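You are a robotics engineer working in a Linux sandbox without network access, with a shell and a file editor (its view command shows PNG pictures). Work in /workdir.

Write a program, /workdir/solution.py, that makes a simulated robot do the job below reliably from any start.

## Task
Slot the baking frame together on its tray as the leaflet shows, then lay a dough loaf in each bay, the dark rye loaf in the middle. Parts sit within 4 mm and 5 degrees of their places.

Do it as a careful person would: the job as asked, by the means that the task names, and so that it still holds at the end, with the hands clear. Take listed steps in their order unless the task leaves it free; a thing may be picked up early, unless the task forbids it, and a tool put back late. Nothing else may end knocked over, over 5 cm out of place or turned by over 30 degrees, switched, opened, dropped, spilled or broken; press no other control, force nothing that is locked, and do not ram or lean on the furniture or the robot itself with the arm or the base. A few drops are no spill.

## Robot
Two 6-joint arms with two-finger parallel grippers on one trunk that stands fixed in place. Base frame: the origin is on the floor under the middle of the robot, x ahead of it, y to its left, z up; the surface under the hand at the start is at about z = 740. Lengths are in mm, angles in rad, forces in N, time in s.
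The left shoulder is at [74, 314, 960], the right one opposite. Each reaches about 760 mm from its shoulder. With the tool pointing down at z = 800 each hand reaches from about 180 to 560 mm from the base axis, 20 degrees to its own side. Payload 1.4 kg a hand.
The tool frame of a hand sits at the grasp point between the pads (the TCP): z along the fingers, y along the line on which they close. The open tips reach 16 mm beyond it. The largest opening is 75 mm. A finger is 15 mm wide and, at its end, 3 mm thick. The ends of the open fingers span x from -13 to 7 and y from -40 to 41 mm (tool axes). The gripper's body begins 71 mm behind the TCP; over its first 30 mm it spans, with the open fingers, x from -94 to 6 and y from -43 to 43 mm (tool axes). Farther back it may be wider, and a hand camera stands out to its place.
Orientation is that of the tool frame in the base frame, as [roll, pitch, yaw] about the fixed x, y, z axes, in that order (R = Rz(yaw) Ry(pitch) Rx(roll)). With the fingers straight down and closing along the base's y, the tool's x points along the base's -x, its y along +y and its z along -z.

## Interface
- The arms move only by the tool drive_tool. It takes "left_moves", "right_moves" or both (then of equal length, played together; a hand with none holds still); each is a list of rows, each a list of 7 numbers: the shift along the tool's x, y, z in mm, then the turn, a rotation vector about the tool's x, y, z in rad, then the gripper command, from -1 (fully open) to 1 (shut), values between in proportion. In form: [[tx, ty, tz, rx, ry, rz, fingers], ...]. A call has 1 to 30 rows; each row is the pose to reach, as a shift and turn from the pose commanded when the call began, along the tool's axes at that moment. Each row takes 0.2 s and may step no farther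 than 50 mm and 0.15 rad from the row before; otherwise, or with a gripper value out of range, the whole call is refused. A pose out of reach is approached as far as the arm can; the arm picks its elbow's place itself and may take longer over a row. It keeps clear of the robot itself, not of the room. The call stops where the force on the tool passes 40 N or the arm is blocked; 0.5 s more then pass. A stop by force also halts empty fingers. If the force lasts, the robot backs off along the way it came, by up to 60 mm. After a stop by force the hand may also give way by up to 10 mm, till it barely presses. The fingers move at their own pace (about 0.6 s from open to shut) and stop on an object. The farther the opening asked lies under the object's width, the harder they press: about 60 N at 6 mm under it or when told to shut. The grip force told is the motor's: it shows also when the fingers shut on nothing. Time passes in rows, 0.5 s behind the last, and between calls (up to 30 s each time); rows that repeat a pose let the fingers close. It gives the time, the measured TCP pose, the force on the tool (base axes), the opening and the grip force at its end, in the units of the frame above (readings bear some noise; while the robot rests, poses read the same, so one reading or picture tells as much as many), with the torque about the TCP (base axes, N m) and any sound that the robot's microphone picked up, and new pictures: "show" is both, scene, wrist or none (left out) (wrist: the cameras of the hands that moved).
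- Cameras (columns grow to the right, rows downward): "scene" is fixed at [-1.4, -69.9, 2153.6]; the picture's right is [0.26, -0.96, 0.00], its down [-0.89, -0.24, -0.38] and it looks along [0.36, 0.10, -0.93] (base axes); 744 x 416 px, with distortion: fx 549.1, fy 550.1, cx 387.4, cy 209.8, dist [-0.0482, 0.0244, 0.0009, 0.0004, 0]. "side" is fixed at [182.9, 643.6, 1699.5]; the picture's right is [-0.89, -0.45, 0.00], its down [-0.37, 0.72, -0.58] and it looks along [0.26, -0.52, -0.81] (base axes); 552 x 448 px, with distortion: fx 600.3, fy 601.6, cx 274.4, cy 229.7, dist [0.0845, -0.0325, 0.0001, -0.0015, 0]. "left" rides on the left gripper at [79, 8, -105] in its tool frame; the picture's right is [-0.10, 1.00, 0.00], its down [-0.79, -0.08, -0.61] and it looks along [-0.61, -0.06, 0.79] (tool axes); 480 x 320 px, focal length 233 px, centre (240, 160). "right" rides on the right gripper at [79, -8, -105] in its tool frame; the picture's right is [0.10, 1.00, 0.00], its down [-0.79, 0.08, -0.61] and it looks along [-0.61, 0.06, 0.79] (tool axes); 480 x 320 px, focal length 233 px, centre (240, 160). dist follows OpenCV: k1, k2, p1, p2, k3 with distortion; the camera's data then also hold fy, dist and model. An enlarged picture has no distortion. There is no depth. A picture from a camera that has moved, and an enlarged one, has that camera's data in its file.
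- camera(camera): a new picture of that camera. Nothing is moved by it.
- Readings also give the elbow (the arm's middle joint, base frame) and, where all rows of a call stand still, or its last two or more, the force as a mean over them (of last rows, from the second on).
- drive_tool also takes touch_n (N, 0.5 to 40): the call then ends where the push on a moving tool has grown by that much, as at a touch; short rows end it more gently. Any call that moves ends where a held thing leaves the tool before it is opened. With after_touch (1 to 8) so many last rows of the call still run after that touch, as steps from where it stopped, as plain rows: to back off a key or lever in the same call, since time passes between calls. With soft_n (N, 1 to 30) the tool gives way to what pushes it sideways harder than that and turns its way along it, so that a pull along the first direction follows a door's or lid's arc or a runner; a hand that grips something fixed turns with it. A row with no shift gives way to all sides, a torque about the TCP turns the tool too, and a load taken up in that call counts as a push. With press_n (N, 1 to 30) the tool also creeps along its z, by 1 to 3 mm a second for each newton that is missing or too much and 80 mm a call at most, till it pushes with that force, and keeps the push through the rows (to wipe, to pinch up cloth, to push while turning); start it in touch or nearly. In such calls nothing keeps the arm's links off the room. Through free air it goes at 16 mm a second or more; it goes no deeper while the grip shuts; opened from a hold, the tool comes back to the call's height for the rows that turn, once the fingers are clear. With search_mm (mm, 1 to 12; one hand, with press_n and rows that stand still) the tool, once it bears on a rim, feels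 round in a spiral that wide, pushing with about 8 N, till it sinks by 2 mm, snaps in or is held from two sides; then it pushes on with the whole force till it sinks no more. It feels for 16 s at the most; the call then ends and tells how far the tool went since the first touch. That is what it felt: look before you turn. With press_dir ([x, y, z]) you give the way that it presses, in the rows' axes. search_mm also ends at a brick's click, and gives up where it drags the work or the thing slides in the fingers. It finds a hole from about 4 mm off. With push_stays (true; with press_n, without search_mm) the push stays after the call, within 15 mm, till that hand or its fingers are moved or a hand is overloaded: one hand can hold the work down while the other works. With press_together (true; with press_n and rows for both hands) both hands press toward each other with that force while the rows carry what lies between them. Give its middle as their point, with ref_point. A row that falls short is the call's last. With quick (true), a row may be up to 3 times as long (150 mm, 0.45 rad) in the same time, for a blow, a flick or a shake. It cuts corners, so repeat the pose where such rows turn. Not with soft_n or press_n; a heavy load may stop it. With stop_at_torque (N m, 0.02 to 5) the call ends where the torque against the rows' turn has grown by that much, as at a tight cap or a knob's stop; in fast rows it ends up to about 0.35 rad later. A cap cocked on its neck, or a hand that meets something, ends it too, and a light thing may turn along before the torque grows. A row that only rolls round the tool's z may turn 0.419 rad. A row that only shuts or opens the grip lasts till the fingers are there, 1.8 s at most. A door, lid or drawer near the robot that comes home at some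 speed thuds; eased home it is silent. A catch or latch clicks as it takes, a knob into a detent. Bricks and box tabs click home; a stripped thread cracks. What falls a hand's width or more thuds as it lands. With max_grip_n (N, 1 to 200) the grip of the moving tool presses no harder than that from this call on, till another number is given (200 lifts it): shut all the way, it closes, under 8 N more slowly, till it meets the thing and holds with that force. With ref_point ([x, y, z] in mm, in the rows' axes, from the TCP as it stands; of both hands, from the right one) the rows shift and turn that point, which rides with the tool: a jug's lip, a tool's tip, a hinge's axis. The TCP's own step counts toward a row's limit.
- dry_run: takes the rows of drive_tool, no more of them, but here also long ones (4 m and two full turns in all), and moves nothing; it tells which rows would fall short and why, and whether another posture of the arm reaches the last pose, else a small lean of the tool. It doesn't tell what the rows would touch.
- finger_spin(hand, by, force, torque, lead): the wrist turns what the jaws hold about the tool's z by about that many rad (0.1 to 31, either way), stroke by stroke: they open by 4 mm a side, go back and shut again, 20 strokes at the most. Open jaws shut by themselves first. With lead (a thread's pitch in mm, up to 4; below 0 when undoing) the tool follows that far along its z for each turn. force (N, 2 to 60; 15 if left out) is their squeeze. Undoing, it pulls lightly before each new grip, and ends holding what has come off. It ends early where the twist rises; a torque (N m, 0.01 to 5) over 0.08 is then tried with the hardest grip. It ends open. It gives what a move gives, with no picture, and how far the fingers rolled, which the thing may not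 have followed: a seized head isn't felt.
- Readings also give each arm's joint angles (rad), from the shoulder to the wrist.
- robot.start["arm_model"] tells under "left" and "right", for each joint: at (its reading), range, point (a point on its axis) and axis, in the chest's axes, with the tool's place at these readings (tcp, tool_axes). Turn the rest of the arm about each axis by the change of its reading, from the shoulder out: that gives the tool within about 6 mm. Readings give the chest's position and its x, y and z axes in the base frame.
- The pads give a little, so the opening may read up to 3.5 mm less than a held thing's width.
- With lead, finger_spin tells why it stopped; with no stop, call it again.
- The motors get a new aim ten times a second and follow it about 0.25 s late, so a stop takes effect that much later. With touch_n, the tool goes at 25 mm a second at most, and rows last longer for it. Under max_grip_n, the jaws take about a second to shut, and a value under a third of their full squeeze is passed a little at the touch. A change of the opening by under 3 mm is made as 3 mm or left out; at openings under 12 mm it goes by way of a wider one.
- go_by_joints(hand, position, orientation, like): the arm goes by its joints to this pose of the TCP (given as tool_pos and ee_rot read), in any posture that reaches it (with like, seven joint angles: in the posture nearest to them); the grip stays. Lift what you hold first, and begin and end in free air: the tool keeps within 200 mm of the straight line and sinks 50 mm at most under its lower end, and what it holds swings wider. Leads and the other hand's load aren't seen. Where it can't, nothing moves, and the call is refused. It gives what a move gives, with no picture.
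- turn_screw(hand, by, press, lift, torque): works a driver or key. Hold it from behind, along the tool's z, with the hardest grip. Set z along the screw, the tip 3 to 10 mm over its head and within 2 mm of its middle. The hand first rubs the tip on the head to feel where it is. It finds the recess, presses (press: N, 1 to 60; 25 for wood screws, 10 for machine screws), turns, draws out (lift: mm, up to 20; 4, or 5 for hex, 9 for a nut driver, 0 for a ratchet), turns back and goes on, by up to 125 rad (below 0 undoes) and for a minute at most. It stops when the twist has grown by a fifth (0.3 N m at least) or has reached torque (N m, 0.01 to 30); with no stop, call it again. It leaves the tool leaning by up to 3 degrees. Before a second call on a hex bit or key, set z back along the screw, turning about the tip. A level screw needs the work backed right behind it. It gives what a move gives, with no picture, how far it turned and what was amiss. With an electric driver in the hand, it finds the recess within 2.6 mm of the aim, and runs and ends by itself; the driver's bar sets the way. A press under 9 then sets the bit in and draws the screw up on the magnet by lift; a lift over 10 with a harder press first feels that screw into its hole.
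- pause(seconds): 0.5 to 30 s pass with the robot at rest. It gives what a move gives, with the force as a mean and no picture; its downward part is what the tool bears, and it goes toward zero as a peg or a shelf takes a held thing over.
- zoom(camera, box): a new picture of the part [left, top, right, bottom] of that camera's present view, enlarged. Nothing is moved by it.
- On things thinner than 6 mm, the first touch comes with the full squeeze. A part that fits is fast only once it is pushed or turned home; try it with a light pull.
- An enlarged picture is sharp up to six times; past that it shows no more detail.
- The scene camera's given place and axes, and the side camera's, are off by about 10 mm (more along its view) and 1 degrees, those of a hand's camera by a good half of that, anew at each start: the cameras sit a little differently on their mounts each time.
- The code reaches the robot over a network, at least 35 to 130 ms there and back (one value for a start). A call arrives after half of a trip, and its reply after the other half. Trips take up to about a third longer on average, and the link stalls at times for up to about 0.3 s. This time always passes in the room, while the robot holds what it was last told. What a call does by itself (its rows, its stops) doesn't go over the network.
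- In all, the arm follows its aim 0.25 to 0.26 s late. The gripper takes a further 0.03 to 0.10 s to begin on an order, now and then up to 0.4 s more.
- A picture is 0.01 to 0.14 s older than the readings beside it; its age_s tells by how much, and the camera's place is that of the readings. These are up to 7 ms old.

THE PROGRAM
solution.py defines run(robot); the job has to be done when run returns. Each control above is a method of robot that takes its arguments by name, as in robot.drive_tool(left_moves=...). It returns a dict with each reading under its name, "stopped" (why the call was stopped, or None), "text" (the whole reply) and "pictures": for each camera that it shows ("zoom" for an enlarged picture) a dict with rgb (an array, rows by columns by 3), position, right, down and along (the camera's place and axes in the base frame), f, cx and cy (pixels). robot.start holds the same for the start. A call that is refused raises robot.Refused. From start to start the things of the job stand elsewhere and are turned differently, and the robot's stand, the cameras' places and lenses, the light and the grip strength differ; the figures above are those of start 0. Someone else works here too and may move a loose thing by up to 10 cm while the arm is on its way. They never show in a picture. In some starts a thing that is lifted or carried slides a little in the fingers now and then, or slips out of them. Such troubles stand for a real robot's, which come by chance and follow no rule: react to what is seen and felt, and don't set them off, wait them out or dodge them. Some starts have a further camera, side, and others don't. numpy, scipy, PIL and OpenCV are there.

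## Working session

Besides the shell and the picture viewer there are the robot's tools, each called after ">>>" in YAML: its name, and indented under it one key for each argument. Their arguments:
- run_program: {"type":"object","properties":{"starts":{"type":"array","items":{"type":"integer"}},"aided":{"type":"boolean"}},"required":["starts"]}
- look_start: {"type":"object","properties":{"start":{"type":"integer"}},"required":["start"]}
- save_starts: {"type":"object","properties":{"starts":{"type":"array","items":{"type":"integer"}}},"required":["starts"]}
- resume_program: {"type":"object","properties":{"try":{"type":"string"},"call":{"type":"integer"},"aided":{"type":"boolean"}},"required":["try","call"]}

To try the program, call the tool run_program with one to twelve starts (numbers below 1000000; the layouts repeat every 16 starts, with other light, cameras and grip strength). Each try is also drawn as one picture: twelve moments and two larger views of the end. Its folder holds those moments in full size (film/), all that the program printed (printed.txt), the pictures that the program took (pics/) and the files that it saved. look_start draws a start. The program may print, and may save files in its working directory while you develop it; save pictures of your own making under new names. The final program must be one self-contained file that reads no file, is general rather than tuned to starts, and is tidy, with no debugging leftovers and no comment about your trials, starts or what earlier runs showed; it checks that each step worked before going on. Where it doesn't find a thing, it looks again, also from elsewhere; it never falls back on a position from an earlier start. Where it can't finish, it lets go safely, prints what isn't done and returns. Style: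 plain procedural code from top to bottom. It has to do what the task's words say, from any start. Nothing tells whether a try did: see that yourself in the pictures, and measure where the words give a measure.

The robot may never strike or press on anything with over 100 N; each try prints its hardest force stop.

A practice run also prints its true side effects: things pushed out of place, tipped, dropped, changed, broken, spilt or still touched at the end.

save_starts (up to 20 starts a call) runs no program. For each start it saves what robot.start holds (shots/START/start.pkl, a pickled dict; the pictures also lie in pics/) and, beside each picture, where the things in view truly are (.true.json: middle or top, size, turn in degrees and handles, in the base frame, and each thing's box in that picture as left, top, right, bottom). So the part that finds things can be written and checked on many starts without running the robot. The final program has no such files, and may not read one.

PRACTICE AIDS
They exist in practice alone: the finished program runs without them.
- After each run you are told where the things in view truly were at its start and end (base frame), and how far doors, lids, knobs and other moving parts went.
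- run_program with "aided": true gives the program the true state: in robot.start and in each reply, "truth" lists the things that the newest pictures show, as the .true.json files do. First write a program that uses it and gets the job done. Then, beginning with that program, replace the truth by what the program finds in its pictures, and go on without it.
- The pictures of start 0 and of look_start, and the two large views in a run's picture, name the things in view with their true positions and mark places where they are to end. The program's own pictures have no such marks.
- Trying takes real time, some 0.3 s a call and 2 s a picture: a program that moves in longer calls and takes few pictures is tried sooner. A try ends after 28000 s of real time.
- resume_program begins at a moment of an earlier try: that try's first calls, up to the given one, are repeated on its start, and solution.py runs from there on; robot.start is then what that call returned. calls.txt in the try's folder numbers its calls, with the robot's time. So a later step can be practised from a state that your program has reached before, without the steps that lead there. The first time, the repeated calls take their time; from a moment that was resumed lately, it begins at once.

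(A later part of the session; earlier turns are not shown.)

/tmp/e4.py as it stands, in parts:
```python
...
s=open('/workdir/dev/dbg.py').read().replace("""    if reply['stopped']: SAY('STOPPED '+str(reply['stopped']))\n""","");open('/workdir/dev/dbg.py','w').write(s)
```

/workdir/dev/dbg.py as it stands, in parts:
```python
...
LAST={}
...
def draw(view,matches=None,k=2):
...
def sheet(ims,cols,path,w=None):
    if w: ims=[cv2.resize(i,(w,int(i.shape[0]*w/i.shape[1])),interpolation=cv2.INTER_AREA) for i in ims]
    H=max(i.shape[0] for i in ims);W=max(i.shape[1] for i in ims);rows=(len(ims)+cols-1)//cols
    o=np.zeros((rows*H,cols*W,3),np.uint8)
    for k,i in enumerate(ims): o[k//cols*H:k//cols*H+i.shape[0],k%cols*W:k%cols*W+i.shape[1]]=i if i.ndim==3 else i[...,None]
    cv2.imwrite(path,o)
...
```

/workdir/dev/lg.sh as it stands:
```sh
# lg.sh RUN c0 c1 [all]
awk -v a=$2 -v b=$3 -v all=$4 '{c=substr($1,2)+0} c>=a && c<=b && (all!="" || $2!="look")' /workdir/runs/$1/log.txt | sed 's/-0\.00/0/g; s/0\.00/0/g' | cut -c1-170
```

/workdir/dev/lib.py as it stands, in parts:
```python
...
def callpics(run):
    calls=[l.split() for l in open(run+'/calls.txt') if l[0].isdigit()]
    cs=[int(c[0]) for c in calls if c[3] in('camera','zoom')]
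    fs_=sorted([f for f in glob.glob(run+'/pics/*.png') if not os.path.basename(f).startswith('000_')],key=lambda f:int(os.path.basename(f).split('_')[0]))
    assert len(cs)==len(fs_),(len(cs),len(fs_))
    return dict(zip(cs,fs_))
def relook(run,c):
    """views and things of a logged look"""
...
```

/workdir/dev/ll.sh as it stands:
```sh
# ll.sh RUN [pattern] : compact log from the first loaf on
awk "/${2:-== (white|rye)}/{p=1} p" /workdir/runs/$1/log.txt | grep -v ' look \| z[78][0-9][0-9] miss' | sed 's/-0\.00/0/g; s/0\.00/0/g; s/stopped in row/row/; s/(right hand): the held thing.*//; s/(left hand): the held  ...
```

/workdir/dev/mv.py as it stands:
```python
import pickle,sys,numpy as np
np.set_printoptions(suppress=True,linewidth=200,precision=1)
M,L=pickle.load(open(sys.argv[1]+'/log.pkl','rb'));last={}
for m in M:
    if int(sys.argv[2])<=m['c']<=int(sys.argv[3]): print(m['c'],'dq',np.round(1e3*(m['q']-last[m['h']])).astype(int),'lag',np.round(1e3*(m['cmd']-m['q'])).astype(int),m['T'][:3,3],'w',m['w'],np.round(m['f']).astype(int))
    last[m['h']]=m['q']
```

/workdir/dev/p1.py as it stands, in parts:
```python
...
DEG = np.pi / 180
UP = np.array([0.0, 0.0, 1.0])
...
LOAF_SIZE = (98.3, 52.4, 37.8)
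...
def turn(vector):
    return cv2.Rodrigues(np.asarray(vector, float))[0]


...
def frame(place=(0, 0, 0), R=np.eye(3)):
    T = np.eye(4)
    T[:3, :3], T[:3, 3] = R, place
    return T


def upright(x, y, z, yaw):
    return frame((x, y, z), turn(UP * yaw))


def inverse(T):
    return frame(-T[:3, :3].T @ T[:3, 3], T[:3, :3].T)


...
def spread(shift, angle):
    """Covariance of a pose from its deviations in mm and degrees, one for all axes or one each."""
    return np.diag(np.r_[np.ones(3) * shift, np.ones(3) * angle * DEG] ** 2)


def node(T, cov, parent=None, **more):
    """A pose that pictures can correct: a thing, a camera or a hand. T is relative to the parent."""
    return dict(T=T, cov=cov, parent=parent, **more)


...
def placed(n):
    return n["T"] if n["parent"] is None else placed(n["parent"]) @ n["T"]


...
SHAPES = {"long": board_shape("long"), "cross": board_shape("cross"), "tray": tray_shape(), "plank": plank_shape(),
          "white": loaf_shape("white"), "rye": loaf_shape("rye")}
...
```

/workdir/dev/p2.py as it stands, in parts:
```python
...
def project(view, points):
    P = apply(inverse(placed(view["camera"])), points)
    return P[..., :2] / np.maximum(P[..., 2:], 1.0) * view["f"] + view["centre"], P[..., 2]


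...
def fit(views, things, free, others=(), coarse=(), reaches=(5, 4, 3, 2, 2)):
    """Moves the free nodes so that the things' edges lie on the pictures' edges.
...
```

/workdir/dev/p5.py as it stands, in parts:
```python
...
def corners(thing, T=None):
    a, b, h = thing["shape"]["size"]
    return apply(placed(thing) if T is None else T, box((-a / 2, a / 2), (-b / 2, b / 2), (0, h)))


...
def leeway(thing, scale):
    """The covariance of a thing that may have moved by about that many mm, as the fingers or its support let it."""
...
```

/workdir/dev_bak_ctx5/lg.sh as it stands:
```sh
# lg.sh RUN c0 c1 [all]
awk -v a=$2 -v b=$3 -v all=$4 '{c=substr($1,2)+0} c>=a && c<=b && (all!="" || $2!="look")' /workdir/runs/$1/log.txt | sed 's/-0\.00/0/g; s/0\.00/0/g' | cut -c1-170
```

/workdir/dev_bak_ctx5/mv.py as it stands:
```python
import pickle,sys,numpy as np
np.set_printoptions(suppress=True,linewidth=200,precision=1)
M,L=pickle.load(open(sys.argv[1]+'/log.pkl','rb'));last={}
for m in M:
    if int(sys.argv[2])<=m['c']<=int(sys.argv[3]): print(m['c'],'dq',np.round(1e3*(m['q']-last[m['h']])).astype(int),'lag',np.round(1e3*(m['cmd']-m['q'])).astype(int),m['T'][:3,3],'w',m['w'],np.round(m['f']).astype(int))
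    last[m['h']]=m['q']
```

```bash
cd /workdir; ls runs/025_start137 | grep -v jpg; ls runs/025_start137/film | head -30; for s in 129 130 131 132 133 135 137 139; do grep -h FINAL runs/025_start$s/log.txt; done; grep -h dipped runs/025_start*/log.txt | cut -d' ' -f3- | tr '\n' ' '; sh dev/ll.sh 025_start137 '== (white|rye|drag)' 420; sh dev/ll.sh 025_start139 '== (white|rye|drag)' 420
```

```text
calls.txt
film
film.png
log.pkl
log.txt
pics
printed.txt
solution.py
00_0s.png
01_60s.png
02_94s.png
03_148s.png
04_215s.png
05_274s.png
06_386s.png
07_480s.png
08_666s.png
09_921s.png
10_1026s.png
11_1155s.png
c493 FINAL l(2.1 -0.6 -0.1) l(-0.8 -0.3 -0.1) c(-0.5 -0.1 1.2) c(-0.6 -0.6 1.2) c(-0.9 -0.5 1.0) c(-0.9 -0.7 1.0) w(0.8 -0.7 0.9) r(1.0 -1.9 -0.7) w(-0.1 -1.2 0.4)
c490 FINAL l(-0.7 -1.4 -0.2) l(0.2 -0.9 -0.1) c(-0.3 0.6 -0.2) c(-1.2 0.5 -0.4) c(-1.3 0.2 -0.3) c(-1.4 0.0 -0.4) w(1.1 -1.0 -1.5) r(0.1 1.0 1.2) w(0.4 0.1 -0.4)
c415 FINAL l(-1.0 -0.3 0.3) l(-1.4 0.0 0.3) c(-0.5 2.1 0.2) c(-0.9 1.1 0.2) c(0.3 1.0 0.0) c(0.2 1.0 -0.1) w(0.5 1.4 0.4) r(-0.4 -0.1 -0.6) w(1.2 1.9 -1.4)
c552 FINAL l(1.0 0.1 -0.1) l(1.7 0.0 -0.2) c(0.0 -1.3 -0.2) c(-0.1 -1.6 -0.1) c(-0.3 -1.8 -0.2) c(0.1 -1.2 -0.3) w(1.1 -1.9 -0.6) r(-1.2 -2.2 -1.1) w(0.4 -1.1 -0.5)
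c401 FINAL l(1.5 -0.5 0.0) l(1.8 -0.4 -0.0) c(-0.6 -0.8 0.0) c(-0.4 -2.0 -0.1) c(-0.5 -1.4 0.0) c(-0.3 -2.0 0.0) w(-0.8 -0.8 -0.6) r(-0.9 -0.6 -0.6) w(-0.2 -1.4 -0.2)
c515 FINAL l(1.9 -0.6 0.4) l(1.0 -0.3 0.4) c(-1.7 -0.8 0.4) c(-1.5 -1.1 0.4) c(-0.5 -2.2 0.4) c(-0.1 -1.3 0.4) w(-0.5 -0.9 -0.8) r(-0.8 -1.6 3.3) w(-0.1 -0.9 0.8)
c706 FINAL l(-2.3 0.1 -0.3) l(-1.7 0.4 -0.3) c(0.8 1.8 -0.3) c(0.1 1.6 -0.3) c(-0.3 1.6 -0.3) c(-0.2 1.2 -0.4) w(-0.5 0.5 0.1) r(-0.1 2.6 -1.3) w(-0.3 1.3 -0.5)
c694 FINAL l(0.9 -1.8 0.0) l(1.6 -1.2 0.0) c(-2.0 -1.0 -0.0) c(-1.8 -1.1 0.0) c(-1.5 -1.1 -0.0) c(-1.7 -1.2 -0.1) w(-2.1 -1.8 -1.7) r(-0.3 -1.7 -1.6) w(-0.9 -1.4 -0.7)
[-0.6 0.1 0.4 | 0.06 -0.64 -0.21] [-1.1 0.4 5.3 | -0.14 -0.06 0.14] [0.3 0.3 2.1 | 0.17 0.78 -0.35] [0.1 -0.3 0.8 | 0.68 0.85 -0.10] [-1.6 1.4 3.6 | -0.22 0.62 0.29] [0.1 1.2 1.6 | 0.48 0.56 -0.14] [-0.4 0.3 6.5 | -0.56 -0.43 -0.14] [0.6 -0.3 -0.6 | -0.37 -0.88 0.02] [0.1 -0.2 -0.5 | 0.24 1.21 -0.34] [0.2 0.1 -0.5 | -0.26 0.82 -0.04] [-0.1 0.2 1.0 | 0.61 -0.28 0.15] [-0.6 -0.8 1.5 | -0.68 -0.43 -0.10] [2.1 0.4 7.6 | -0.27 -0.12 0.60] [-0.3 0.3 0.8 | -0.35 0.72 0.32] [0.1 -1.1 1.5 | -0.72 -0.58 -0.26] [-0.3 0.3 0.6 | 0.53 0.77 -0.09] [-0.6 -0.3 -0.7 | -0.54 -0.18 -0.04] [0.6 -0.4 2.2 | -0.56 0.07 0.20] [0.5 1.6 -1.0 | 0.64 0.68 -0.02] [-0.4 -0.1 2.5 | -0.15 -0.40 -0.00] [-0.1 0.5 -0.1 | 0.64 0.96 0.15] [0.1 -0.8 0.8 | -0.33 0.83 -0.22] [-0.7 0.4 -0.4 | 0.64 0.49 -0.16] [0.3 0.3 0.1 | 0.73 0.75 0.28] [0.5 -0.4 0.5 | -0.73 -0.95 -0.11] [-1.0 -0.3 2.2 | -0.39 -0.24 0.02] [0.4 0.2 0.0 | 0.20 0.45 0.10] [-0.8 0.4 0.5 | -0.40 1.00 -0.25] [-0.3 0.5 -0.5 | -0.40 1.02 -0.03] [1.2 -0.5 0.5 | -0.76 0.68 -0.05] [-0.7 -0.9 0.4 | -0.83 -0.18 0.21] [0.1 -0.1 0.5 | -0.57 -0.97 0.10] [-1.1 0.7 9.8 | 0.25 0.40 0.13] [-0.4 -0.6 1.7 | 0.51 0.63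 -0.04] 
c318   drag L0(u20 t8)[-2.4 1.2 -0 | 0 0 -0.3]; gm 1.5; inspect l(-1.3 0.2 -0.3) l(-0.7 0.4 -0.3) c(1.1 1.4 -0.3) c(0.3 1 -0.4) c(-0.4 0.6 -0.4) c(-0.2 0.3 -0.2) w(inf inf inf) r(inf inf inf) w(inf inf inf;
c351   white 88 X;
c363   detour R18(u12 t39) (427.3 7.5 799.0) yaw 168.9; gm 1.7; in hand [0.8 0.2 -1.5 | -0 0.6 -0.7] w45.4; left at [-1.3 -0.2 -0.7 | 0.1 -0.4 0.5];
c389   white 88 L0(u6 t8); gm 1.7; in hand [0.3 -0 0.1 | 0 0.5 0.1] w45.4; left at [0.4 -0.6 -0 | 0 0 0.1];
c425   rye 0 X;
c434   detour L14(u2 t-8 l-36) (450 280 740.0) yaw 22.5; gm 1.2; STOPPED row 7; DROPPED width 16.2; SEARCH; found rye 0.8 0.7 (494.9 -281.5 745.4) yaw 55.5 tilt -0.7 -1.9; examined rye 195/216 (493.2 -276.3 761.1) yaw 55.7 tilt 1.8 -8.5;
c465   rye 0 X;
c474   detour R14(u4 t-0) (411.2 -76.6 799.0) yaw 169.0; gm 1.7; in hand [-0.3 0 -0.2 | -0 1.7 -0.5] w44.6; left at [0.8 2 8.7 | 4.3 0.3 0.3];
c498   rye 0 L1(u7 t16); gm 1.4; in hand [-0.2 -0.2 0.2 | 0 -0.7 -2.2] w45.0; SEARCH;
c549   white -88 X;
c557   detour R5(u12 t39) (570 -320 752.0) yaw 0; gm 1.0; in hand [-1.4 -0.1 -0.7 | 0 1.9 0.1] w45.7; left at [-1.2 -2.2 -0.4 | -8 -0.6 0.0];
c583   white -88 R1(u7 t16); gm 1.8; in hand [0.9 0.1 -1.7 | -0 -1.3 0.3] w46.1; left at [-0.6 0.2 -0 | 0 0 -1.0]; inspect l(-1.1 0.1 -0.3) l(-0.5 0.3 -0.3) c(0.8 0.9 -0.3) c(0.3 0.3 -0.4) c(-0.4 0.6 -0.5) c(-0.2 0.8 -0.4) w(-0.1 0.7 -0.1) r(-3.5 2.5 -0.2) w(-0.4 ;
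c629   nudge L6(u0 t16)[-3.6 1.7 0 | 0 0 0.0]; nudge miss [-0.7 0.1 -0.5 | -0 -0.1 -0.2]; STOPPED row 9; nudged [-2.4 -0.4 -0.4 | 0.1 0 -0.2] w47.2; STOPPED row 3; inspect l(-1.6 0.1 -0.3) l(-1 0.3 -0.3) c(0.8 1.1 -0.3) c(0.1 1.3 -0.3) c(-0.4 0.7 -0.4) c(-0.2 0.8 -0.4) w(-0.4 0.5 0.1) r(-2.9 2.3 -0.1) w(-0.4 1.2;
c657   nudge L6(u0 t16)[-2.9 0.9 0 | 0 0 0.1]; nudge miss [0.6 0.6 -0.7 | -0 -0 -0.0]; nudged [-1.2 0.6 0.2 | 0.1 -0 0.0] w47.5; inspect l(-2.1 0.1 -0.3) l(-1.5 0.4 -0.3) c(0.8 1.6 -0.3) c(0.1 1.7 -0.3) c(-0.3 1.2 -0.3) c(-0.2 1 -0.4) w(-0.5 0.5 0.2) r(-1.4 2.7 -0.9) w(-0.3 1.3;
c682   nudge L6(u0 t16)[-1.4 0.9 0 | 0 0 -0.6]; nudge miss [0.3 0.6 -0.9 | 0 0 -0.1]; STOPPED row 3; nudged [-1.1 0.1 -0.6 | 0.2 0 -0.1] w47.5; STOPPED row 3; inspect l(-2.3 0.1 -0.3) l(-1.7 0.4 -0.3) c(0.8 1.8 -0.3) c(0.1 1.6 -0.3) c(-0.3 1.6 -0.3) c(-0.2 1.2 -0.4) w(-0.5 0.5 0.1) r(-0.1 2.6 -1.3) w(-0.3 1; FINAL l(-2.3 0.1 -0.3) l(-1.7 0.4 -0.3) c(0.8 1.8 -0.3) c(0.1 1.6 -0.3) c(-0.3 1.6 -0.3) c(-0.2 1.2 -0.4) w(-0


c317   drag L0(u20 t-0)[-3.7 0.7 0 | 0 0 -1.3]; gm 0.7; inspect l(-1.2 -1.9 0.1) l(0.4 -1.3 0.1) c(-2.4 0.6 -0.7) c(-2.1 0.5 -0.6) c(-2 0.5 -0.6) c(-1.3 0 -0.1) w(inf inf inf) r(inf inf inf) w(inf inf inf);
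c358   white 88 R0(u4 t-0); SEARCH; lost white 0.3 20/72; found white 0.9 0.8 (247.8 -262.5 745.6) yaw 12.6 tilt 0.4 0.3; examined white 177/191 (247.2 -263.5 739.0) yaw 13.5 tilt 1.6 6.5;
c373   white 88 R0(u4 t-0); gm 0.6; in hand [-0.4 0 3.4 | -0 1.8 -1.0] w45.2; left at [-0.2 0.5 0 | 0 0 -0.9];
c404   rye 0 X;
c414   detour R22(u-11 t-39 l12) (270 -380 752.0) yaw 45.0; gm 1.8; in hand [-1.3 0.4 0.8 | -0 -1.7 -0.1] w45.2; left at [-0.1 1.6 -0.7 | 11.7 -3.5 -1.3];
c442   rye 0 R0(u4 t-0); gm 1.5; stray tray 78/131 -> 91/131 [0.2 0.5 -0 | 0 0 0.4]; in hand [-1.6 0.1 -0.3 | -0 1.6 -0.2] w45.4; stray tray 73/130 -> 91/131 [-0.2 0.5 -0 | 0 0 0.4]; left at [1.1 -0 -0 | 0 0 -0.9];
c476   white -88 R8(u-6 t-16); gm 9.2; SEARCH;
c495   white -88 R14(u1 t-16); gm 8.9; SEARCH;
c514   white -88 R20(u1 t-16);
c522   detour R9(u1 t-16 l18) (300 -380 752.0) yaw 0; gm 1.3; in hand [-0.1 0.5 -1.5 | -0 -0.7 -3.2] w46.2; left at [1.5 2.7 -1.6 | 7.7 -0.8 2.9];
c548   drag L4(u5 t-0)[1.2 -3.2 -0 | 0 0 -0.2]; gm 1.1; inspect l(-0.2 -1.9 0.0) l(0.6 -1.2 0.0) c(-2.1 -0.4 -0.1) c(-1.9 -0.5 -0.1) c(-1.7 -0.6 0.0) c(-1.3 -0.1 -0.0) w(-1.5 0.3 -1.3) r(-1.3 -1.6 -0.8) w(;
c604   white -88 R0(u4 t-0); gm 1.3; in hand [-2.2 0.1 0.5 | 0 2.4 0.7] w45.5; left at [0 0.8 0 | 0 0 -0.1]; inspect l(1.8 -1.8 0.0) l(2.5 -1.2 0.0) c(-2.1 -2.1 -0.1) c(-1.8 -2.4 -0.1) c(-1.4 -2.5 -0.0) c(-1.8 -2.2 -0.1) w(-2 -1.9 -1.1) r(-1.2 -3.6 -0.9) w(-;
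c644   nudge L5(u11 t8)[-1.2 -1.5 -0 | 0 0 -0.5]; nudge miss [0.8 0.2 -0.1 | 0 -0 0.1]; STOPPED row 16; nudged [0.4 -0.1 1 | 0.4 0.5 0.4] w46.1; inspect l(1.3 -1.8 0.0) l(2 -1.2 0.0) c(-2.1 -1.8 -0.1) c(-1.7 -1.2 -0.1) c(-1.6 -1.8 -0.0) c(-1.8 -2.2 -0.1) w(-2.1 -1.8 -1.6) r(-1 -2.8 -1.2) w(-0.;
c667   nudge L5(u-1 t8)[-1 -1.1 -0 | 0 0 -0.8]; nudge miss [0.4 0.5 0.1 | -0.4 0 0.1]; STOPPED row 16; nudged [-0.9 0.4 -1.5 | -0.1 -0.3 0.2] w46.5; inspect l(0.9 -1.8 0.0) l(1.6 -1.2 0.0) c(-2 -1 -0.0) c(-1.8 -1.1 0.0) c(-1.5 -1.1 -0.0) c(-1.7 -1.2 -0.1) w(-2.1 -1.8 -1.7) r(-0.3 -1.7 -1.6) w(-0.9; FINAL l(0.9 -1.8 0.0) l(1.6 -1.2 0.0) c(-2 -1 -0.0) c(-1.8 -1.1 0.0) c(-1.5 -1.1 -0.0) c(-1.7 -1.2 -0.1) w(-2.1 -1.8 -1.
```

```bash
cd /workdir && cat dev/p2.py | sed -n 45,250p; grep -n "inspect" runs/025_start137/log.txt | cut -c1-20;  grep -n "inspect" runs/025_start139/log.txt | cut -c1-20
```

```text
def ramp(x, zero, one):
    return np.clip((x - zero) / (one - zero), 0, 1)


def warmth(rgb):
    return np.log((rgb[..., 0] + 12) / (rgb[..., 2] + 12))


def yellowness(rgb):
    return np.log((rgb[..., 1] + 12) ** 2 / ((rgb[..., 0] + 12) * (rgb[..., 2] + 12)))


def brightness(rgb):
    return np.log(rgb[..., 0] + rgb[..., 1] + rgb[..., 2] + 30)


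def likeness(colour, rgb):
    """Grows by about one from the surroundings to a thing of that colour."""
    if colour == "dark":
        return -brightness(rgb) - 0.5 * ramp(warmth(rgb), 0.15, 0.5)
    if colour == "white":
        pale = ramp(warmth(rgb), 0.05, 0.17) * ramp(warmth(rgb), 0.54, 0.38)
        return pale * (0.55 + 0.55 * ramp(yellowness(rgb), 0.02, 0.08)) + 0.5 * np.minimum(brightness(rgb) - 5.7, 0)
    if colour == "rye":
        return ramp(warmth(rgb), 0.15, 0.42) * ramp(yellowness(rgb), 0.1, 0.04) * 1.3 * np.log(270 / (rgb[..., 0] + 12))
    if colour == "plank":
        return ramp(warmth(rgb), 0.08, 0.3)
    return ramp(warmth(rgb), 0.15, 0.5) * ramp(rgb[..., 0], 12, 32)


def hidden(points, eye, blocks):
    """Which points have one of the blocks between them and the eye."""
    result = np.zeros(len(points), bool)
    rays = eye - points
    for block, normals, offsets in zip(blocks, *faces_of(blocks)):
        middle = block.mean(0)
        near = np.linalg.norm(np.cross(unit(rays), eye - middle), axis=1) < np.linalg.norm(block - middle, axis=1).max()
        which = np.flatnonzero(near & ~result)
        rate = rays[which] @ normals.T + 1e-9
        cut = (offsets - points[which] @ normals.T) / rate
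        result[which] = np.where(rate < 0, cut, 0).max(1, initial=0) < np.where(rate > 0, cut, 1).min(1, initial=1)
    return result


def blocks_of(things):
    return [b for thing in things for b in apply(placed(thing), thing["shape"]["blocks"])]


def visible_edges(view, thing, blocks):
    """Edge samples of a thing in a view: points on it, their outward image normals, and which are outline."""
    T, eye = placed(thing), placed(view["camera"])[:3, 3]
    local_eye = apply(inverse(T), eye)
    shape = thing["shape"]
    points, along, first, second = (shape["edges"] if "edges" in shape else hull_outline(shape["hull"], local_eye)).swapaxes(0, 1)
    sight = unit(local_eye - points)
    facing = np.stack([np.sum(first * sight, 1), np.sum(second * sight, 1)])
    outline = facing.min(0) < 0.03
    pixels, depth = project(view, apply(T, points))
    keep = (facing.max(0) > 0) & (depth > 25) & in_picture(view, pixels)
    if shape["colour"] != "wood":
        keep &= facing.min(0) <= 0
    else:
        keep &= (facing.min(0) <= 0) | (facing.min(0) > 0.12)
    keep[keep] = ~hidden(apply(T, (points + 0.4 * (first + second) + 1.5 * sight)[keep]), eye, blocks)
    tangent = project(view, apply(T, points + along))[0] - pixels
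    normals = unit(tangent[:, ::-1] * (1, -1))
    outward = project(view, apply(T, points + 0.5 * (first + second)))[0] - pixels
    normals *= np.where(np.sum(normals * outward, 1) < 0, -1, 1)[:, None]
    weight = np.minimum(1, np.linalg.norm(tangent, axis=1) / 2)
    worth = weight * (3 - 2 * abs(along[:, 0]) if shape["colour"] == "wood" else 1)
    slack = np.clip(shape.get("rough", 0) * view["f"] / np.linalg.norm(local_eye), 1, 3)
    return dict(view=view, thing=thing, points=points[keep], normals=normals[keep], outline=outline[keep],
                weight=weight[keep] * shape.get("trust", 1), worth=worth[keep], slack=slack)


def sightings(views, things, others):
    """The edges of the things in each of the views; the others only hide them."""
    blocks = blocks_of(things + others)
    found = [visible_edges(v, t, np.array(blocks + v["screens"]).reshape(-1, 8, 3)) for v in views for t in things]
    return [s for s in found if len(s["points"]) >= 3]


def pixel_rates(seen, free):
    """Pixels of the edge samples, and how they move with a nudge of each free node."""
    view = seen["view"]
    X = apply(placed(seen["thing"]), seen["points"])
    pixels, depth = project(view, X)
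    axes = placed(view["camera"])[:3, :3].T
    rate = (view["f"] * axes[:2] - (pixels - view["centre"])[..., None] * axes[2]) / np.maximum(depth, 1)[:, None, None]
    J = np.zeros((len(X), 2, 6 * len(free)))
    for k, n in enumerate(free):
        sign = any(n is m for m in lineage(seen["thing"])) - any(n is m for m in lineage(view["camera"]))
        if sign:
            T = placed(n)
            J[..., 6 * k:6 * k + 3] = sign * rate @ T[:3, :3]
            J[..., 6 * k + 3:6 * k + 6] = sign * np.cross((X - T[:3, 3])[:, None], rate) @ T[:3, :3]
    return pixels, J


def match_edges(seen, pixels, reach):
    """For each sample, how far along its normal the picture's edge lies, and how clear that edge is."""
    normals, colour = seen["normals"], seen["thing"]["shape"]["colour"]
    steps = np.arange(-reach - 3, reach + 3.1, 0.5)
    line = pixels[:, None] + normals[:, None] * steps[:, None]
    tangent = (normals[:, ::-1] * (1, -1))[:, None]
    profile = sum(read_pixels(seen["view"]["image"], line + k * tangent) for k in (-1.5, 0, 1.5)) / 3
    slope = np.linalg.norm(profile[:, 6:-4] - profile[:, 4:-6], axis=2) / (profile[:, 5:-5].mean((1, 2))[:, None] + 40)
    like = likeness(colour, profile)
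    inside, outside = like[:, 1:-11], like[:, 11:-1]
    gate = ramp(inside - outside, 0.1, 0.4) * seen["outline"][:, None]
    if colour in LOAVES:
        warm = warmth(profile)
        slope = np.hypot(0.7 * slope, 1.7 * (warm[:, 6:-4] - warm[:, 4:-6]))
        gate = np.maximum(gate, ramp(warm[:, 1:-11] - warm[:, 11:-1], 0.05, 0.15) * ramp(warm[:, 11:-1], 0.4, 0.25))
    if colour != "dark":
        gate = np.maximum(gate, 0.4 * ramp(np.where(seen["outline"][:, None], inside, np.minimum(inside, outside)), 0.5, 0.8))
    before, here, after = slope[:, :-2], slope[:, 1:-1], slope[:, 2:]
    clear = gate * ramp(here, 0.025, 0.09) * ((here >= before) & (here > after))
    best = np.argmax(clear * np.sqrt(here) * np.exp(-0.7 * (steps[6:-6] / reach) ** 2), 1)
    before, here, after, clear = (a[np.arange(len(best)), best] for a in (before, here, after, clear))
    return steps[6:-6][best] + 0.25 * np.clip((after - before) / np.maximum(2 * here - before - after, 1e-6), -1, 1), clear


def joint_cov(free):
    cov = np.zeros((6 * len(free), 6 * len(free)))
    for k, n in enumerate(free):
        cov[6 * k:6 * k + 6, 6 * k:6 * k + 6] = n["cov"]
    return cov


def coarse_fit(views, things, others, free, offset):
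    """Searches the free nodes' uncertainty for the poses whose outlines best part the colours."""
    rng = np.random.default_rng(0)
    root = np.linalg.cholesky(joint_cov(free))
    terms = []
    for seen in sightings(views, things, others):
        pixels, J = pixel_rates(seen, free)
        pick = np.flatnonzero(seen["outline"])
        pick = pick[::1 + len(pick) // 60]
        if len(pick) and J.any():
            like = likeness(seen["thing"]["shape"]["colour"], seen["view"]["image"]).astype(np.float32)
            weight = seen["worth"][pick] * np.sqrt(seen["outline"].sum() / len(pick))
            terms.append((like, pixels[pick], seen["normals"][pick], J[pick] @ root, weight))
    centre = -np.linalg.solve(root, offset)
    best = np.stack([centre, 0 * centre])
    for count, width, gap in ((3000, 1.3, 6), (1200, 0.5, 5), (900, 0.25, 3.5), (700, 0.12, 2.5), (500, 0.05, 2)):
        trials = np.vstack([best, best[rng.integers(len(best), size=count)] + width * rng.normal(size=(count, len(root)))])
        score = -0.5 * np.sum((trials - centre) ** 2, 1)
        for like, pixels, normals, J, weight in terms:
            moved = pixels + (trials @ J.reshape(-1, len(root)).T).reshape(len(trials), -1, 2)
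            drop = read_pixels(like, moved - gap * normals) - read_pixels(like, moved + gap * normals)
            score += np.clip(drop, -0.3, 0.8) @ weight
        best = trials[np.argsort(-score)[:count // 60]]
    return root @ best[0]


def fit(views, things, free, others=(), coarse=(), reaches=(5, 4, 3, 2, 2)):
    """Moves the free nodes so that the things' edges lie on the pictures' edges.

    Things and views get "shown" and "found": how much outline should be seen, and how much of it was.
    A thing's "matched" and "worst" are the shares that were found in its best and its worst view.
    Returns the covariance of the free nodes.
    """
    others, priors = list(others), [n["T"] for n in free]
    for _ in range(2 if coarse else 0):
        offset = np.concatenate([step_between(T, n["T"]) for c in coarse for T, n in zip(priors, free) if n is c])
        for n, step in zip(coarse, coarse_fit(views, things, others, coarse, offset).reshape(-1, 6)):
            n["T"] = nudge(n["T"], step)
    prior_info = np.linalg.inv(joint_cov(free))
    info = prior_info
    for reach in reaches:
        matches = []
        for seen in sightings(views, things, others):
            pixels = pixel_rates(seen, [])[0]
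            shift, clear = match_edges(seen, pixels, round(reach * seen["slack"]))
            matches.append((seen, pixels + seen["normals"] * shift[:, None], clear))
        for _ in range(3):
            info = prior_info.copy()
            pull = -prior_info @ np.array([step_between(T, n["T"]) for T, n in zip(priors, free)]).ravel()
            for seen, target, clear in matches:
                pixels, J = pixel_rates(seen, free)
                seen["miss"] = np.sum((target - pixels) * seen["normals"], 1)
                rows = np.einsum("nk,nkd->nd", seen["normals"], J)
                weight = seen["weight"] * clear ** 2 / (1 + (seen["miss"] / (0.35 * reach * seen["slack"])) ** 2) ** 1.5
                info += rows.T @ (rows * weight[:, None])
                pull += rows.T @ (weight * seen["miss"])
            for n, step in zip(free, np.linalg.solve(info, pull).reshape(-1, 6)):
                n["T"] = nudge(n["T"], step)
    for item in things + views:
        item.update(shown=0.0, found=0.0, matched=0.0, worst=1.0)
    for seen, _, clear in matches:
        thing, weight = seen["thing"], seen["worth"] * seen["outline"]
        found = weight @ ((clear > 0.2) & (abs(seen["miss"]) < 1.5 * seen["slack"]))
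        thing["matched"] = max(thing["matched"], found / (weight.sum() + 5))
        thing["worst"] = min(thing["worst"], (found + 10) / (weight.sum() + 10))
        for item in (thing, seen["view"]):
            item.update(shown=item["shown"] + weight.sum(), found=item["found"] + found)
    DEBUG(views, matches)  #DEV
    return np.linalg.inv(info)
137:c351 inspect l(-
232:c629 inspect l(-
241:c657 inspect l(-
248:c682 inspect l(-
257:c706 inspect l(-
145:c358 inspect l(-
232:c604 inspect l(-
247:c644 inspect l(1
255:c667 inspect l(1
263:c694 inspect l(0
```

```bash
cd /workdir && cat > dev/d1.py <<'E'
# d1.py RUN c kind ... crops round a thing with its fit
exec(open('/workdir/dev/lib.py').read())
def crop(v,t,im,k,size=300):
    p=project(v,corners(t))[0];c=p.mean(0);r=max(abs(p-c).max()*1.15,20)
    M=np.array([[size/(2*r*k),0,-(c[0]-r)*size/(2*r)],[0,size/(2*r*k),-(c[1]-r)*size/(2*r)]]);return cv2.warpAffine(im,M,(size,size),flags=cv2.INTER_CUBIC)
if __name__=='__main__':
  ims=[];a=sys.argv[1:]
  for run,c,kind in zip(a[::3],a[1::3],a[2::3]):
    views,things=relook('runs/'+run,int(c))
    for t in things: t['level']=True;t['cov']=leeway(t,.01)
    fit(views,things,things,reaches=(2,))
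    t=[t for t in things if t['kind']==kind][0]
    for v in views[:2]:
        ims+=[crop(v,t,draw(v,[],4),4),crop(v,t,draw(v,None,4),4)]
  sheet(ims,4,'v/a.png')
E
python dev/d1.py 025_start137 706 rye 025_start139 694 rye 025_start135 515 rye
```

```text
(no output)
```

View /workdir/v/a.png

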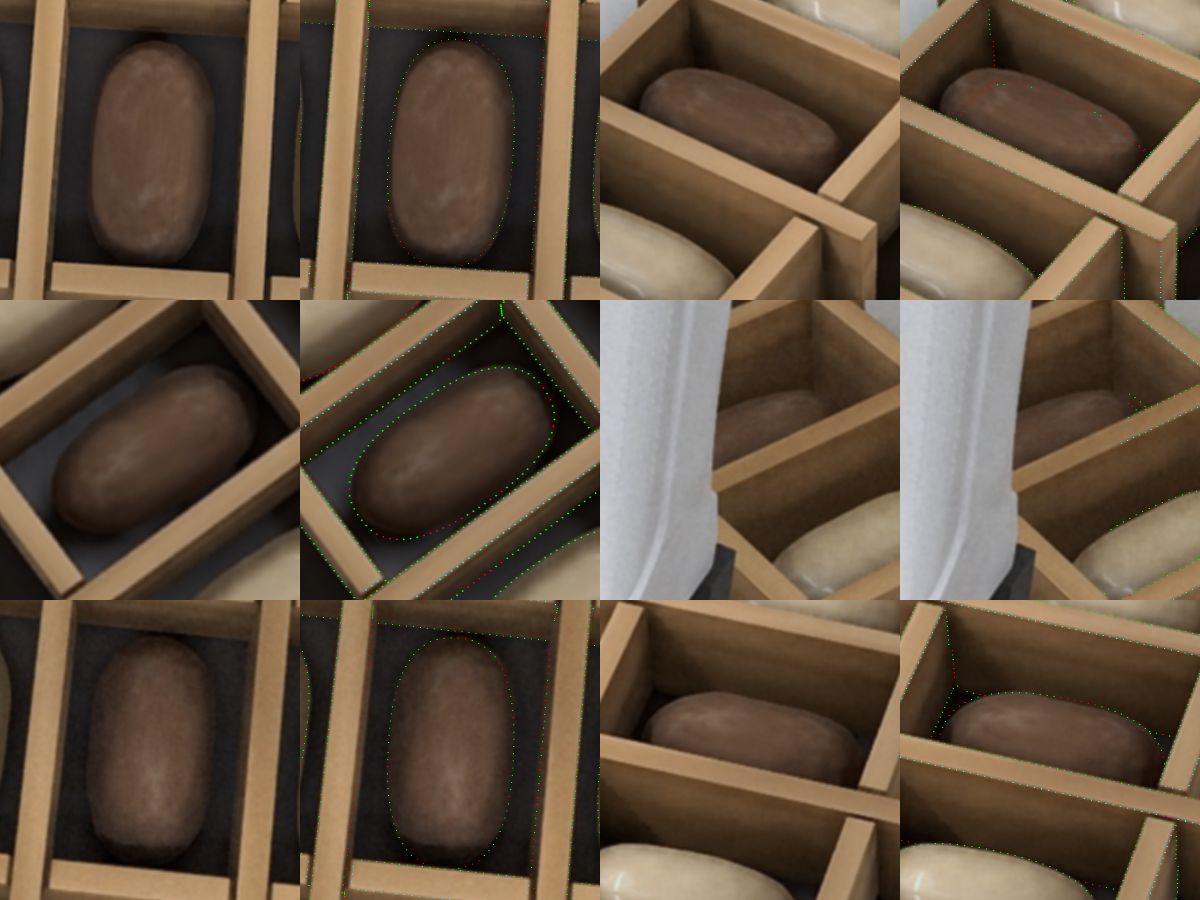

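```bash
cd /workdir; cat dev/slips.py | head -30; python dev/slips.py 2>/dev/null | cut -c1-170 | tail -30; grep -H "examined \(rye\|white\)" runs/02[0-5]*/log.txt | cut -c6-110
```

```text
import pickle,glob,re,numpy as np,sys
W=[];tot={'b':0,'l':0}
for r in sorted(glob.glob('runs/0*')):
    if r[5:8]<(sys.argv[1] if sys.argv[1:] else '011') or r[5:8] in('020','021'): continue
    try: mv,_=pickle.load(open(r+'/log.pkl','rb'));log=open(r+'/log.txt').read().split('\n')
    except Exception: continue
    cur=None
    for l in log:
        m=re.match(r'c(\d+) grip miss',l)
        if m:
            c=int(m[1]);g=[x for x in mv if x['c']==c+1]
            if not g: continue
            cur=g[0];k='l' if cur['w']>25 else 'b';tot[k]+=1
            if k=='l': W.append(cur['w'])
        m=re.match(r'c(\d+) DROPPED',l)
        if m and cur:
            e=[x for x in mv if x['c']<=int(m[1]) and x['h']==cur['h']][-1]
            t={int(x.split()[0]):x.split()[1] for x in open(r+'/calls.txt') if x[0].isdigit()}
            print(r[5:],k,'w%.1f'%cur['w'],'calls',int(m[1])-cur['c'],'t',t[cur['c']],t[int(m[1])],'d',(e['T']-cur['T'])[:3,3].round())
print(tot,np.histogram(W,[30,40,43,44,45,46,47,48,49,53]))
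012_start2 b w11.5 calls 3 t 300.8 309.9 d [ -42. -477.   81.]
013_start34 l w46.3 calls 1 t 482.2 485.7 d [-1. -1. 62.]
013_start34 l w47.0 calls 1 t 658.6 661.9 d [10.  1. 92.]
013_start34 l w48.2 calls 1 t 714.5 717.4 d [10.  1. 60.]
013_start34 l w47.7 calls 1 t 765.4 768.9 d [ 8.  0. 74.]
013_start34 l w44.7 calls 1 t 815.8 819.5 d [ -6.   0. 111.]
013_start44 b w18.4 calls 0 t 634.6 634.6 d [0. 0. 0.]
014_start41 l w48.5 calls 1 t 168.4 171.8 d [ 6.  2. 74.]
014_start41 l w49.8 calls 1 t 205.3 208.2 d [ 3. -1. 64.]
014_start41 l w47.9 calls 1 t 244.6 248.3 d [ 7. -2. 94.]
014_start44 l w51.3 calls 1 t 154.1 157.5 d [ 7.  0. 71.]
014_start44 l w50.5 calls 1 t 187.7 190.9 d [ 7. -3. 51.]
014_start44 l w48.1 calls 1 t 222.3 225.3 d [ 8. -0. 57.]
014_start44 l w45.2 calls 1 t 381.4 385.7 d [  6.  -3. 106.]
014_start50 l w51.1 calls 4 t 188.4 196.0 d [  2.  -1. 103.]
014_start50 l w52.2 calls 1 t 228.4 231.4 d [ 7. -1. 38.]
014_start50 l w48.2 calls 1 t 266.1 269.2 d [-0.  0. 45.]
015_start33 l w46.2 calls 4 t 708.6 719.8 d [  89. -315.  108.]
015_start34 l w45.6 calls 2 t 425.1 436.4 d [-117.  412.  102.]
015_start38 l w45.6 calls 1 t 705.7 709.4 d [ 1.  1. 82.]
015_start43 b w11.4 calls 1 t 372.9 376.4 d [-0. -0. 71.]
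018_start60 b w11.6 calls 1 t 278.1 281.3 d [ 5. -0. 71.]
018_start60 b w11.6 calls 2 t 385.4 392.9 d [ -21. -238.  112.]
022_start108 l w41.6 calls 1 t 657.3 660.8 d [ 8.  1. 89.]
022_start118 b w11.5 calls 1 t 265.4 268.8 d [ 1.  2. 84.]
022_start118 l w48.4 calls 2 t 801.1 808.1 d [-21. 149.  96.]
022_start118 l w36.3 calls 1 t 848.7 851.3 d [ 4.  3. 23.]
025_start137 l w43.9 calls 2 t 721.4 728.1 d [  3.  54. 113.]
{'b': 268, 'l': 178} (array([ 1,  7,  7, 25, 88, 19,  4,  5,  5]), array([30, 40, 43, 44, 45, 46, 47, 48, 49, 53]))
021_start10/log.txt:c526 examined white 123/127 (368.0 64.4 744.9) yaw 0.59 tilt 0.8 0.8
021_start10/log.txt:c553 examined rye 105/106 (372.6 -26.0 743.9) yaw -0.94 tilt -2.2 1.4
021_start59/log.txt:c105 examined rye 116/138 (153.8 -435.3 741.6) yaw 1.65 tilt 6.2 5.8
022_start108/log.txt:c421 examined white 173/175 (706.4 -390.2 749.5) yaw 65.37 tilt -7.5 14.3
022_start109/log.txt:c176 examined white 153/176 (231.3 -362.3 738.9) yaw 92.63 tilt 0.2 1.5
022_start112/log.txt:c337 examined white 179/199 (585.2 -321.9 762.2) yaw 148.56 tilt -0.5 5.1
022_start118/log.txt:c508 examined white 174/199 (474.8 -272.4 752.5) yaw -1.09 tilt -1.8 14.8
022_start118/log.txt:c533 examined white 181/201 (478.7 -271.8 751.8) yaw -3.42 tilt -1.6 17.2
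022_start118/log.txt:c692 examined white 152/156 (481.9 -167.2 754.8) yaw 10.93 tilt -0.3 14.7
022_start118/log.txt:c724 examined white 146/153 (480.3 -168.3 754.7) yaw 13.70 tilt -0.3 17.6
024_start27/log.txt:c42 examined rye 106/135 (157.1 -450.0 740.0) yaw 2.37 tilt 6.0 -0.8
024_start59/log.txt:c41 examined rye 148/162 (154.1 -434.9 741.4) yaw 2.14 tilt 6.3 7.1
025_start137/log.txt:c465 examined rye 195/216 (493.2 -276.3 761.1) yaw 55.75 tilt 1.8 -8.5
025_start139/log.txt:c373 examined white 177/191 (247.2 -263.5 739.0) yaw 13.55 tilt 1.6 6.5
```

```bash
cd /workdir && cat > dev/d2.py <<'E'
exec(open('/workdir/dev/d1.py').read().split("if __name__")[0])
import re
ims=[]
for f in sorted(glob.glob('runs/0[2-9]*/log.txt')):
  if f[5:8]<sys.argv[1]: continue
  for l in open(f):
    m=re.match(r'c(\d+) examined (rye|white) \S+ \((\S+) (\S+) (\S+)\)',l)
    if not m: continue
    run=f[:-8];c=int(m[1]);P=callpics(run)
    views,things=relook(run,c);yaw=float(l.split('yaw')[1].split()[0])*DEG
    o='%s c%d %s'%(run[5:],c,m[2][0]);half=frame(UP*LOAF_SIZE[2]/2)
    for roll,dz in((0,0),(np.pi,-8)):
        pivot=node(upright(float(m[3]),float(m[4]),float(m[5])+dz,yaw)@half@frame(R=turn((roll,0,0))),spread(6,(3,10,8)))
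        t=node(inverse(half),None,pivot,kind=m[2],shape=SHAPES[m[2]])
        fit(views,[t],[pivot],things,coarse=[pivot]);pivot['cov']=spread(3,(.1,4,4));fit(views,[t],[pivot],things)
        w=np.concatenate([s['worth']*(cl>.2) for s,_,cl in LAST['m']]);e=np.concatenate([np.minimum(abs(s['miss'])/s['slack'],2) for s,_,cl in LAST['m']])
        T=placed(pivot);o+=' | %3d/%3d rms %.2f z %.1f p%.0f r%.0f'%(t['found'],t['shown'],np.sqrt(w@e**2/w.sum()),T[2,3]-18.9,T[2,0]/DEG,T[2,1]/DEG)
    print(o)
    if run[9:]+str(c) in sys.argv[2:]: ims+=[crop(v,t,draw(v,None,4),4,200) for v in views]
sheet(ims,4,'v/a.png')
E
python dev/d2.py 021 start112337 start137465 start118533 start139373
```

```text
021_start10 c526 w | 119/126 rms 0.59 z 744.9 p1 r0 | 121/127 rms 0.61 z 738.3 p1 r-0
021_start10 c553 r | 102/107 rms 0.63 z 745.7 p-5 r0 | 101/107 rms 0.65 z 738.9 p-5 r0
021_start59 c105 r | 113/139 rms 0.72 z 741.3 p6 r4 | 115/138 rms 0.78 z 734.6 p5 r-3
022_start108 c421 w | 172/175 rms 0.50 z 748.6 p-8 r8 | 172/177 rms 0.56 z 742.0 p-8 r-7
022_start109 c176 w | 153/176 rms 0.75 z 738.9 p0 r1 | 159/176 rms 0.71 z 731.8 p0 r-1
022_start112 c337 w | 172/200 rms 0.63 z 762.2 p-1 r-0 | 173/199 rms 0.55 z 754.9 p-1 r-1
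022_start118 c508 w | 165/199 rms 0.72 z 752.0 p-1 r8 | 166/200 rms 0.77 z 745.4 p-2 r-9
022_start118 c533 w | 184/201 rms 0.73 z 750.7 p-1 r9 | 173/201 rms 0.78 z 744.6 p-1 r-9
022_start118 c692 w | 146/157 rms 0.58 z 755.2 p-0 r2 | 148/158 rms 0.56 z 748.9 p-0 r-3
022_start118 c724 w | 139/152 rms 0.61 z 755.3 p-0 r1 | 143/155 rms 0.60 z 748.9 p-1 r-2
024_start27 c42 r | 106/135 rms 0.84 z 739.8 p6 r-1 | 102/135 rms 0.83 z 734.4 p4 r1
024_start59 c41 r | 145/162 rms 0.66 z 741.1 p7 r3 | 148/163 rms 0.62 z 734.2 p7 r-1
025_start137 c465 r | 193/216 rms 0.68 z 761.4 p2 r-2 | 199/217 rms 0.55 z 754.0 p2 r3
025_start139 c373 w | 175/191 rms 0.55 z 738.7 p2 r2 | 175/191 rms 0.53 z 731.8 p2 r-1
```

View /workdir/v/a.png

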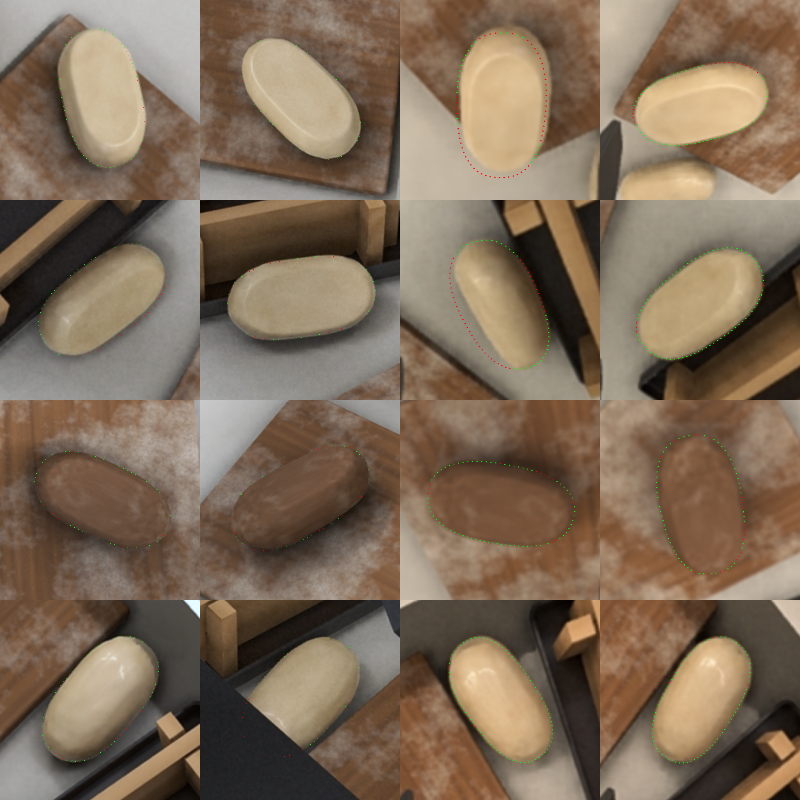

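```bash
cd /workdir; sh dev/lg.sh 022_start112 290 345 1 | cut -c1-130; python dev/mv.py runs/022_start112 300 338 | cut -c1-130; sh dev/lg.sh 022_start118 524 533 1 | cut -c1-130;
```

```text
c294   look 42/61 r d[0.1 -0.3 0.1 | 0.01 0.04 -0.03]
c296 grip miss 2.0
c302   look 192/197 790/851 383/442 r d[1.3 0.8 1.8 | 0.01 0.33 0.18] w:0.69
c302 in hand [-1.9 0.1 -2.9 | -0.01 8.19 0.87] w44.8
c302 PUT FAILED
c307   look 198/213 784/842 430/473 r d[1.0 0.9 -0.1 | -0.07 0.04 -0.13] w:0.75
c307 in hand [-4.4 -0.0 -3.4 | 0.03 10.68 1.66] w44.8
c307 PUT FAILED
c311   look 202/217 780/840 442/494 r d[0.2 0.6 -0.2 | -0.06 0.03 0.01] w:0.82
c311 in hand [-6.1 -0.1 -4.2 | 0.09 11.78 2.48] w44.8
c311 PUT FAILED
c311 set aside 2.0 (539.1 -292.1 753.0) yaw 139.92 tilt 0.0 0.0
c315   look 79/90 58/83 55/77 r d[-0.0 0.5 -0.1 | -0.04 0 0.01] w:0.78
c315 in hand [-7.2 -0.1 -4.8 | 0.10 12.62 2.78] w44.8
c319   look 74/74 25/48 42/70 r d[-0.5 0.2 -0.1 | -0.01 -0.01 0.01]
c326   look 65/96 44/79 14/51 r d[-0.1 -0.1 0.0 | 0.01 -0.01 0.01] w:0.38
c326 SEARCH
c335   look 11/18 r d[-0.1 -0.1 0.0 | 0.03 -0.01 0.02]
c337   look 307/322 r d[-1.0 -0.2 -0.1 | 0 -0.28 -0.11]
c337   look 56/56 76/76 12/31 34/34 w:0.94
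c337 examined white 179/199 (585.2 -321.9 762.2) yaw 148.56 tilt -0.5 5.1
c337 == white 88.0 X
c342 == detour R10(u12 t45) (390.0 250.0 740.0) yaw 67.50 tilt 0.0 0.0
303 dq [ -2 -23  -1  30   0  -2] lag [  3 -38  -7  10  -4  -8] [427.1  77.  883.5] w 44.8 [7 9 0]
304 dq [-32  22 -28  61  99   5] lag [ -6  20 -24  20  10  10] [419.   70.  879.1] w 44.8 [0 0 2]
308 dq [-12 -14  -7  46  35  -8] lag [ -9 -39 -18  11  11  -6] [412.4  64.3 885.6] w 44.8 [ 5  7 -3]
312 dq [-777 -253  497 -234   33  160] lag [ -7  14 -17   6  10   6] [ 527.8 -283.   880.7] w 44.8 [-11   0  -3]
316 dq [  -9   51  144 -209    6   -5] lag [ -2  31  26 -29  13  -6] [ 532.8 -285.8  824.1] w 44.8 [ 1 -1  6]
320 dq [  6  28  29 -77  -4  -2] lag [  6  50  25 -11  24  -6] [ 538.8 -284.8  805.1] w 44.8 [-1 -1  8]
321 dq [ 0 31 18 -6 16  0] lag [ 7 18  8 -5  9 -6] [ 529.2 -283.1  787. ] w 64.0 [-1  0  2]
322 dq [ 13 -79 -23 110  -5  -8] lag [  7 -30 -17   9  -9 -10] [ 521.1 -277.7  825.1] w 64.0 [ 0  0 -4]
323 dq [  0 -28 -27  56   2   1] lag [  2 -24 -28  19  -1   0] [ 519.1 -277.5  844. ] w 64.0 [ 0  0 -4]
327 dq [-1134  -683   513   307   131  1175] lag [ -9  16 -22  14  14  10] [ 171.1 -538.5  967.9] w 64.0 [-2  5 -3]
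334 dq [ 1110   684  -765   -34   -78 -1038] lag [  4  23 -20  11 -13  -6] [ 515.7 -283.7  908.7] w 75.2 [-12  -2  -3]
336 dq [ -84    8   -8   -8  173 1293] lag [ -8 -33  11 -12  15  10] [ 516.1 -346.7  906.9] w 75.2 [11  0  2]
338 dq [-1036  -690   772    42   -95  -248] lag [ -5  13 -24  13 -10   8] [ 169.7 -540.7  967.9] w 75.2 [-2  5 -3]
c527 found white 1.08 0.81 (479.9 -275.0 745.4) yaw -1.53 tilt -1.7 0.4
c531   look 294/326 r d[0.2 0.4 -0.2 | -0.07 0.08 0.09]
c533   look 379/400 r d[0.1 0.7 0.0 | -0.04 0.07 -0.25]
c533   look 48/56 78/78 20/32 33/33 w:0.94
c533 examined white 181/201 (478.7 -271.8 751.8) yaw -3.42 tilt -1.6 17.2
c533 == white -88.0 R3(u7 t16)
```

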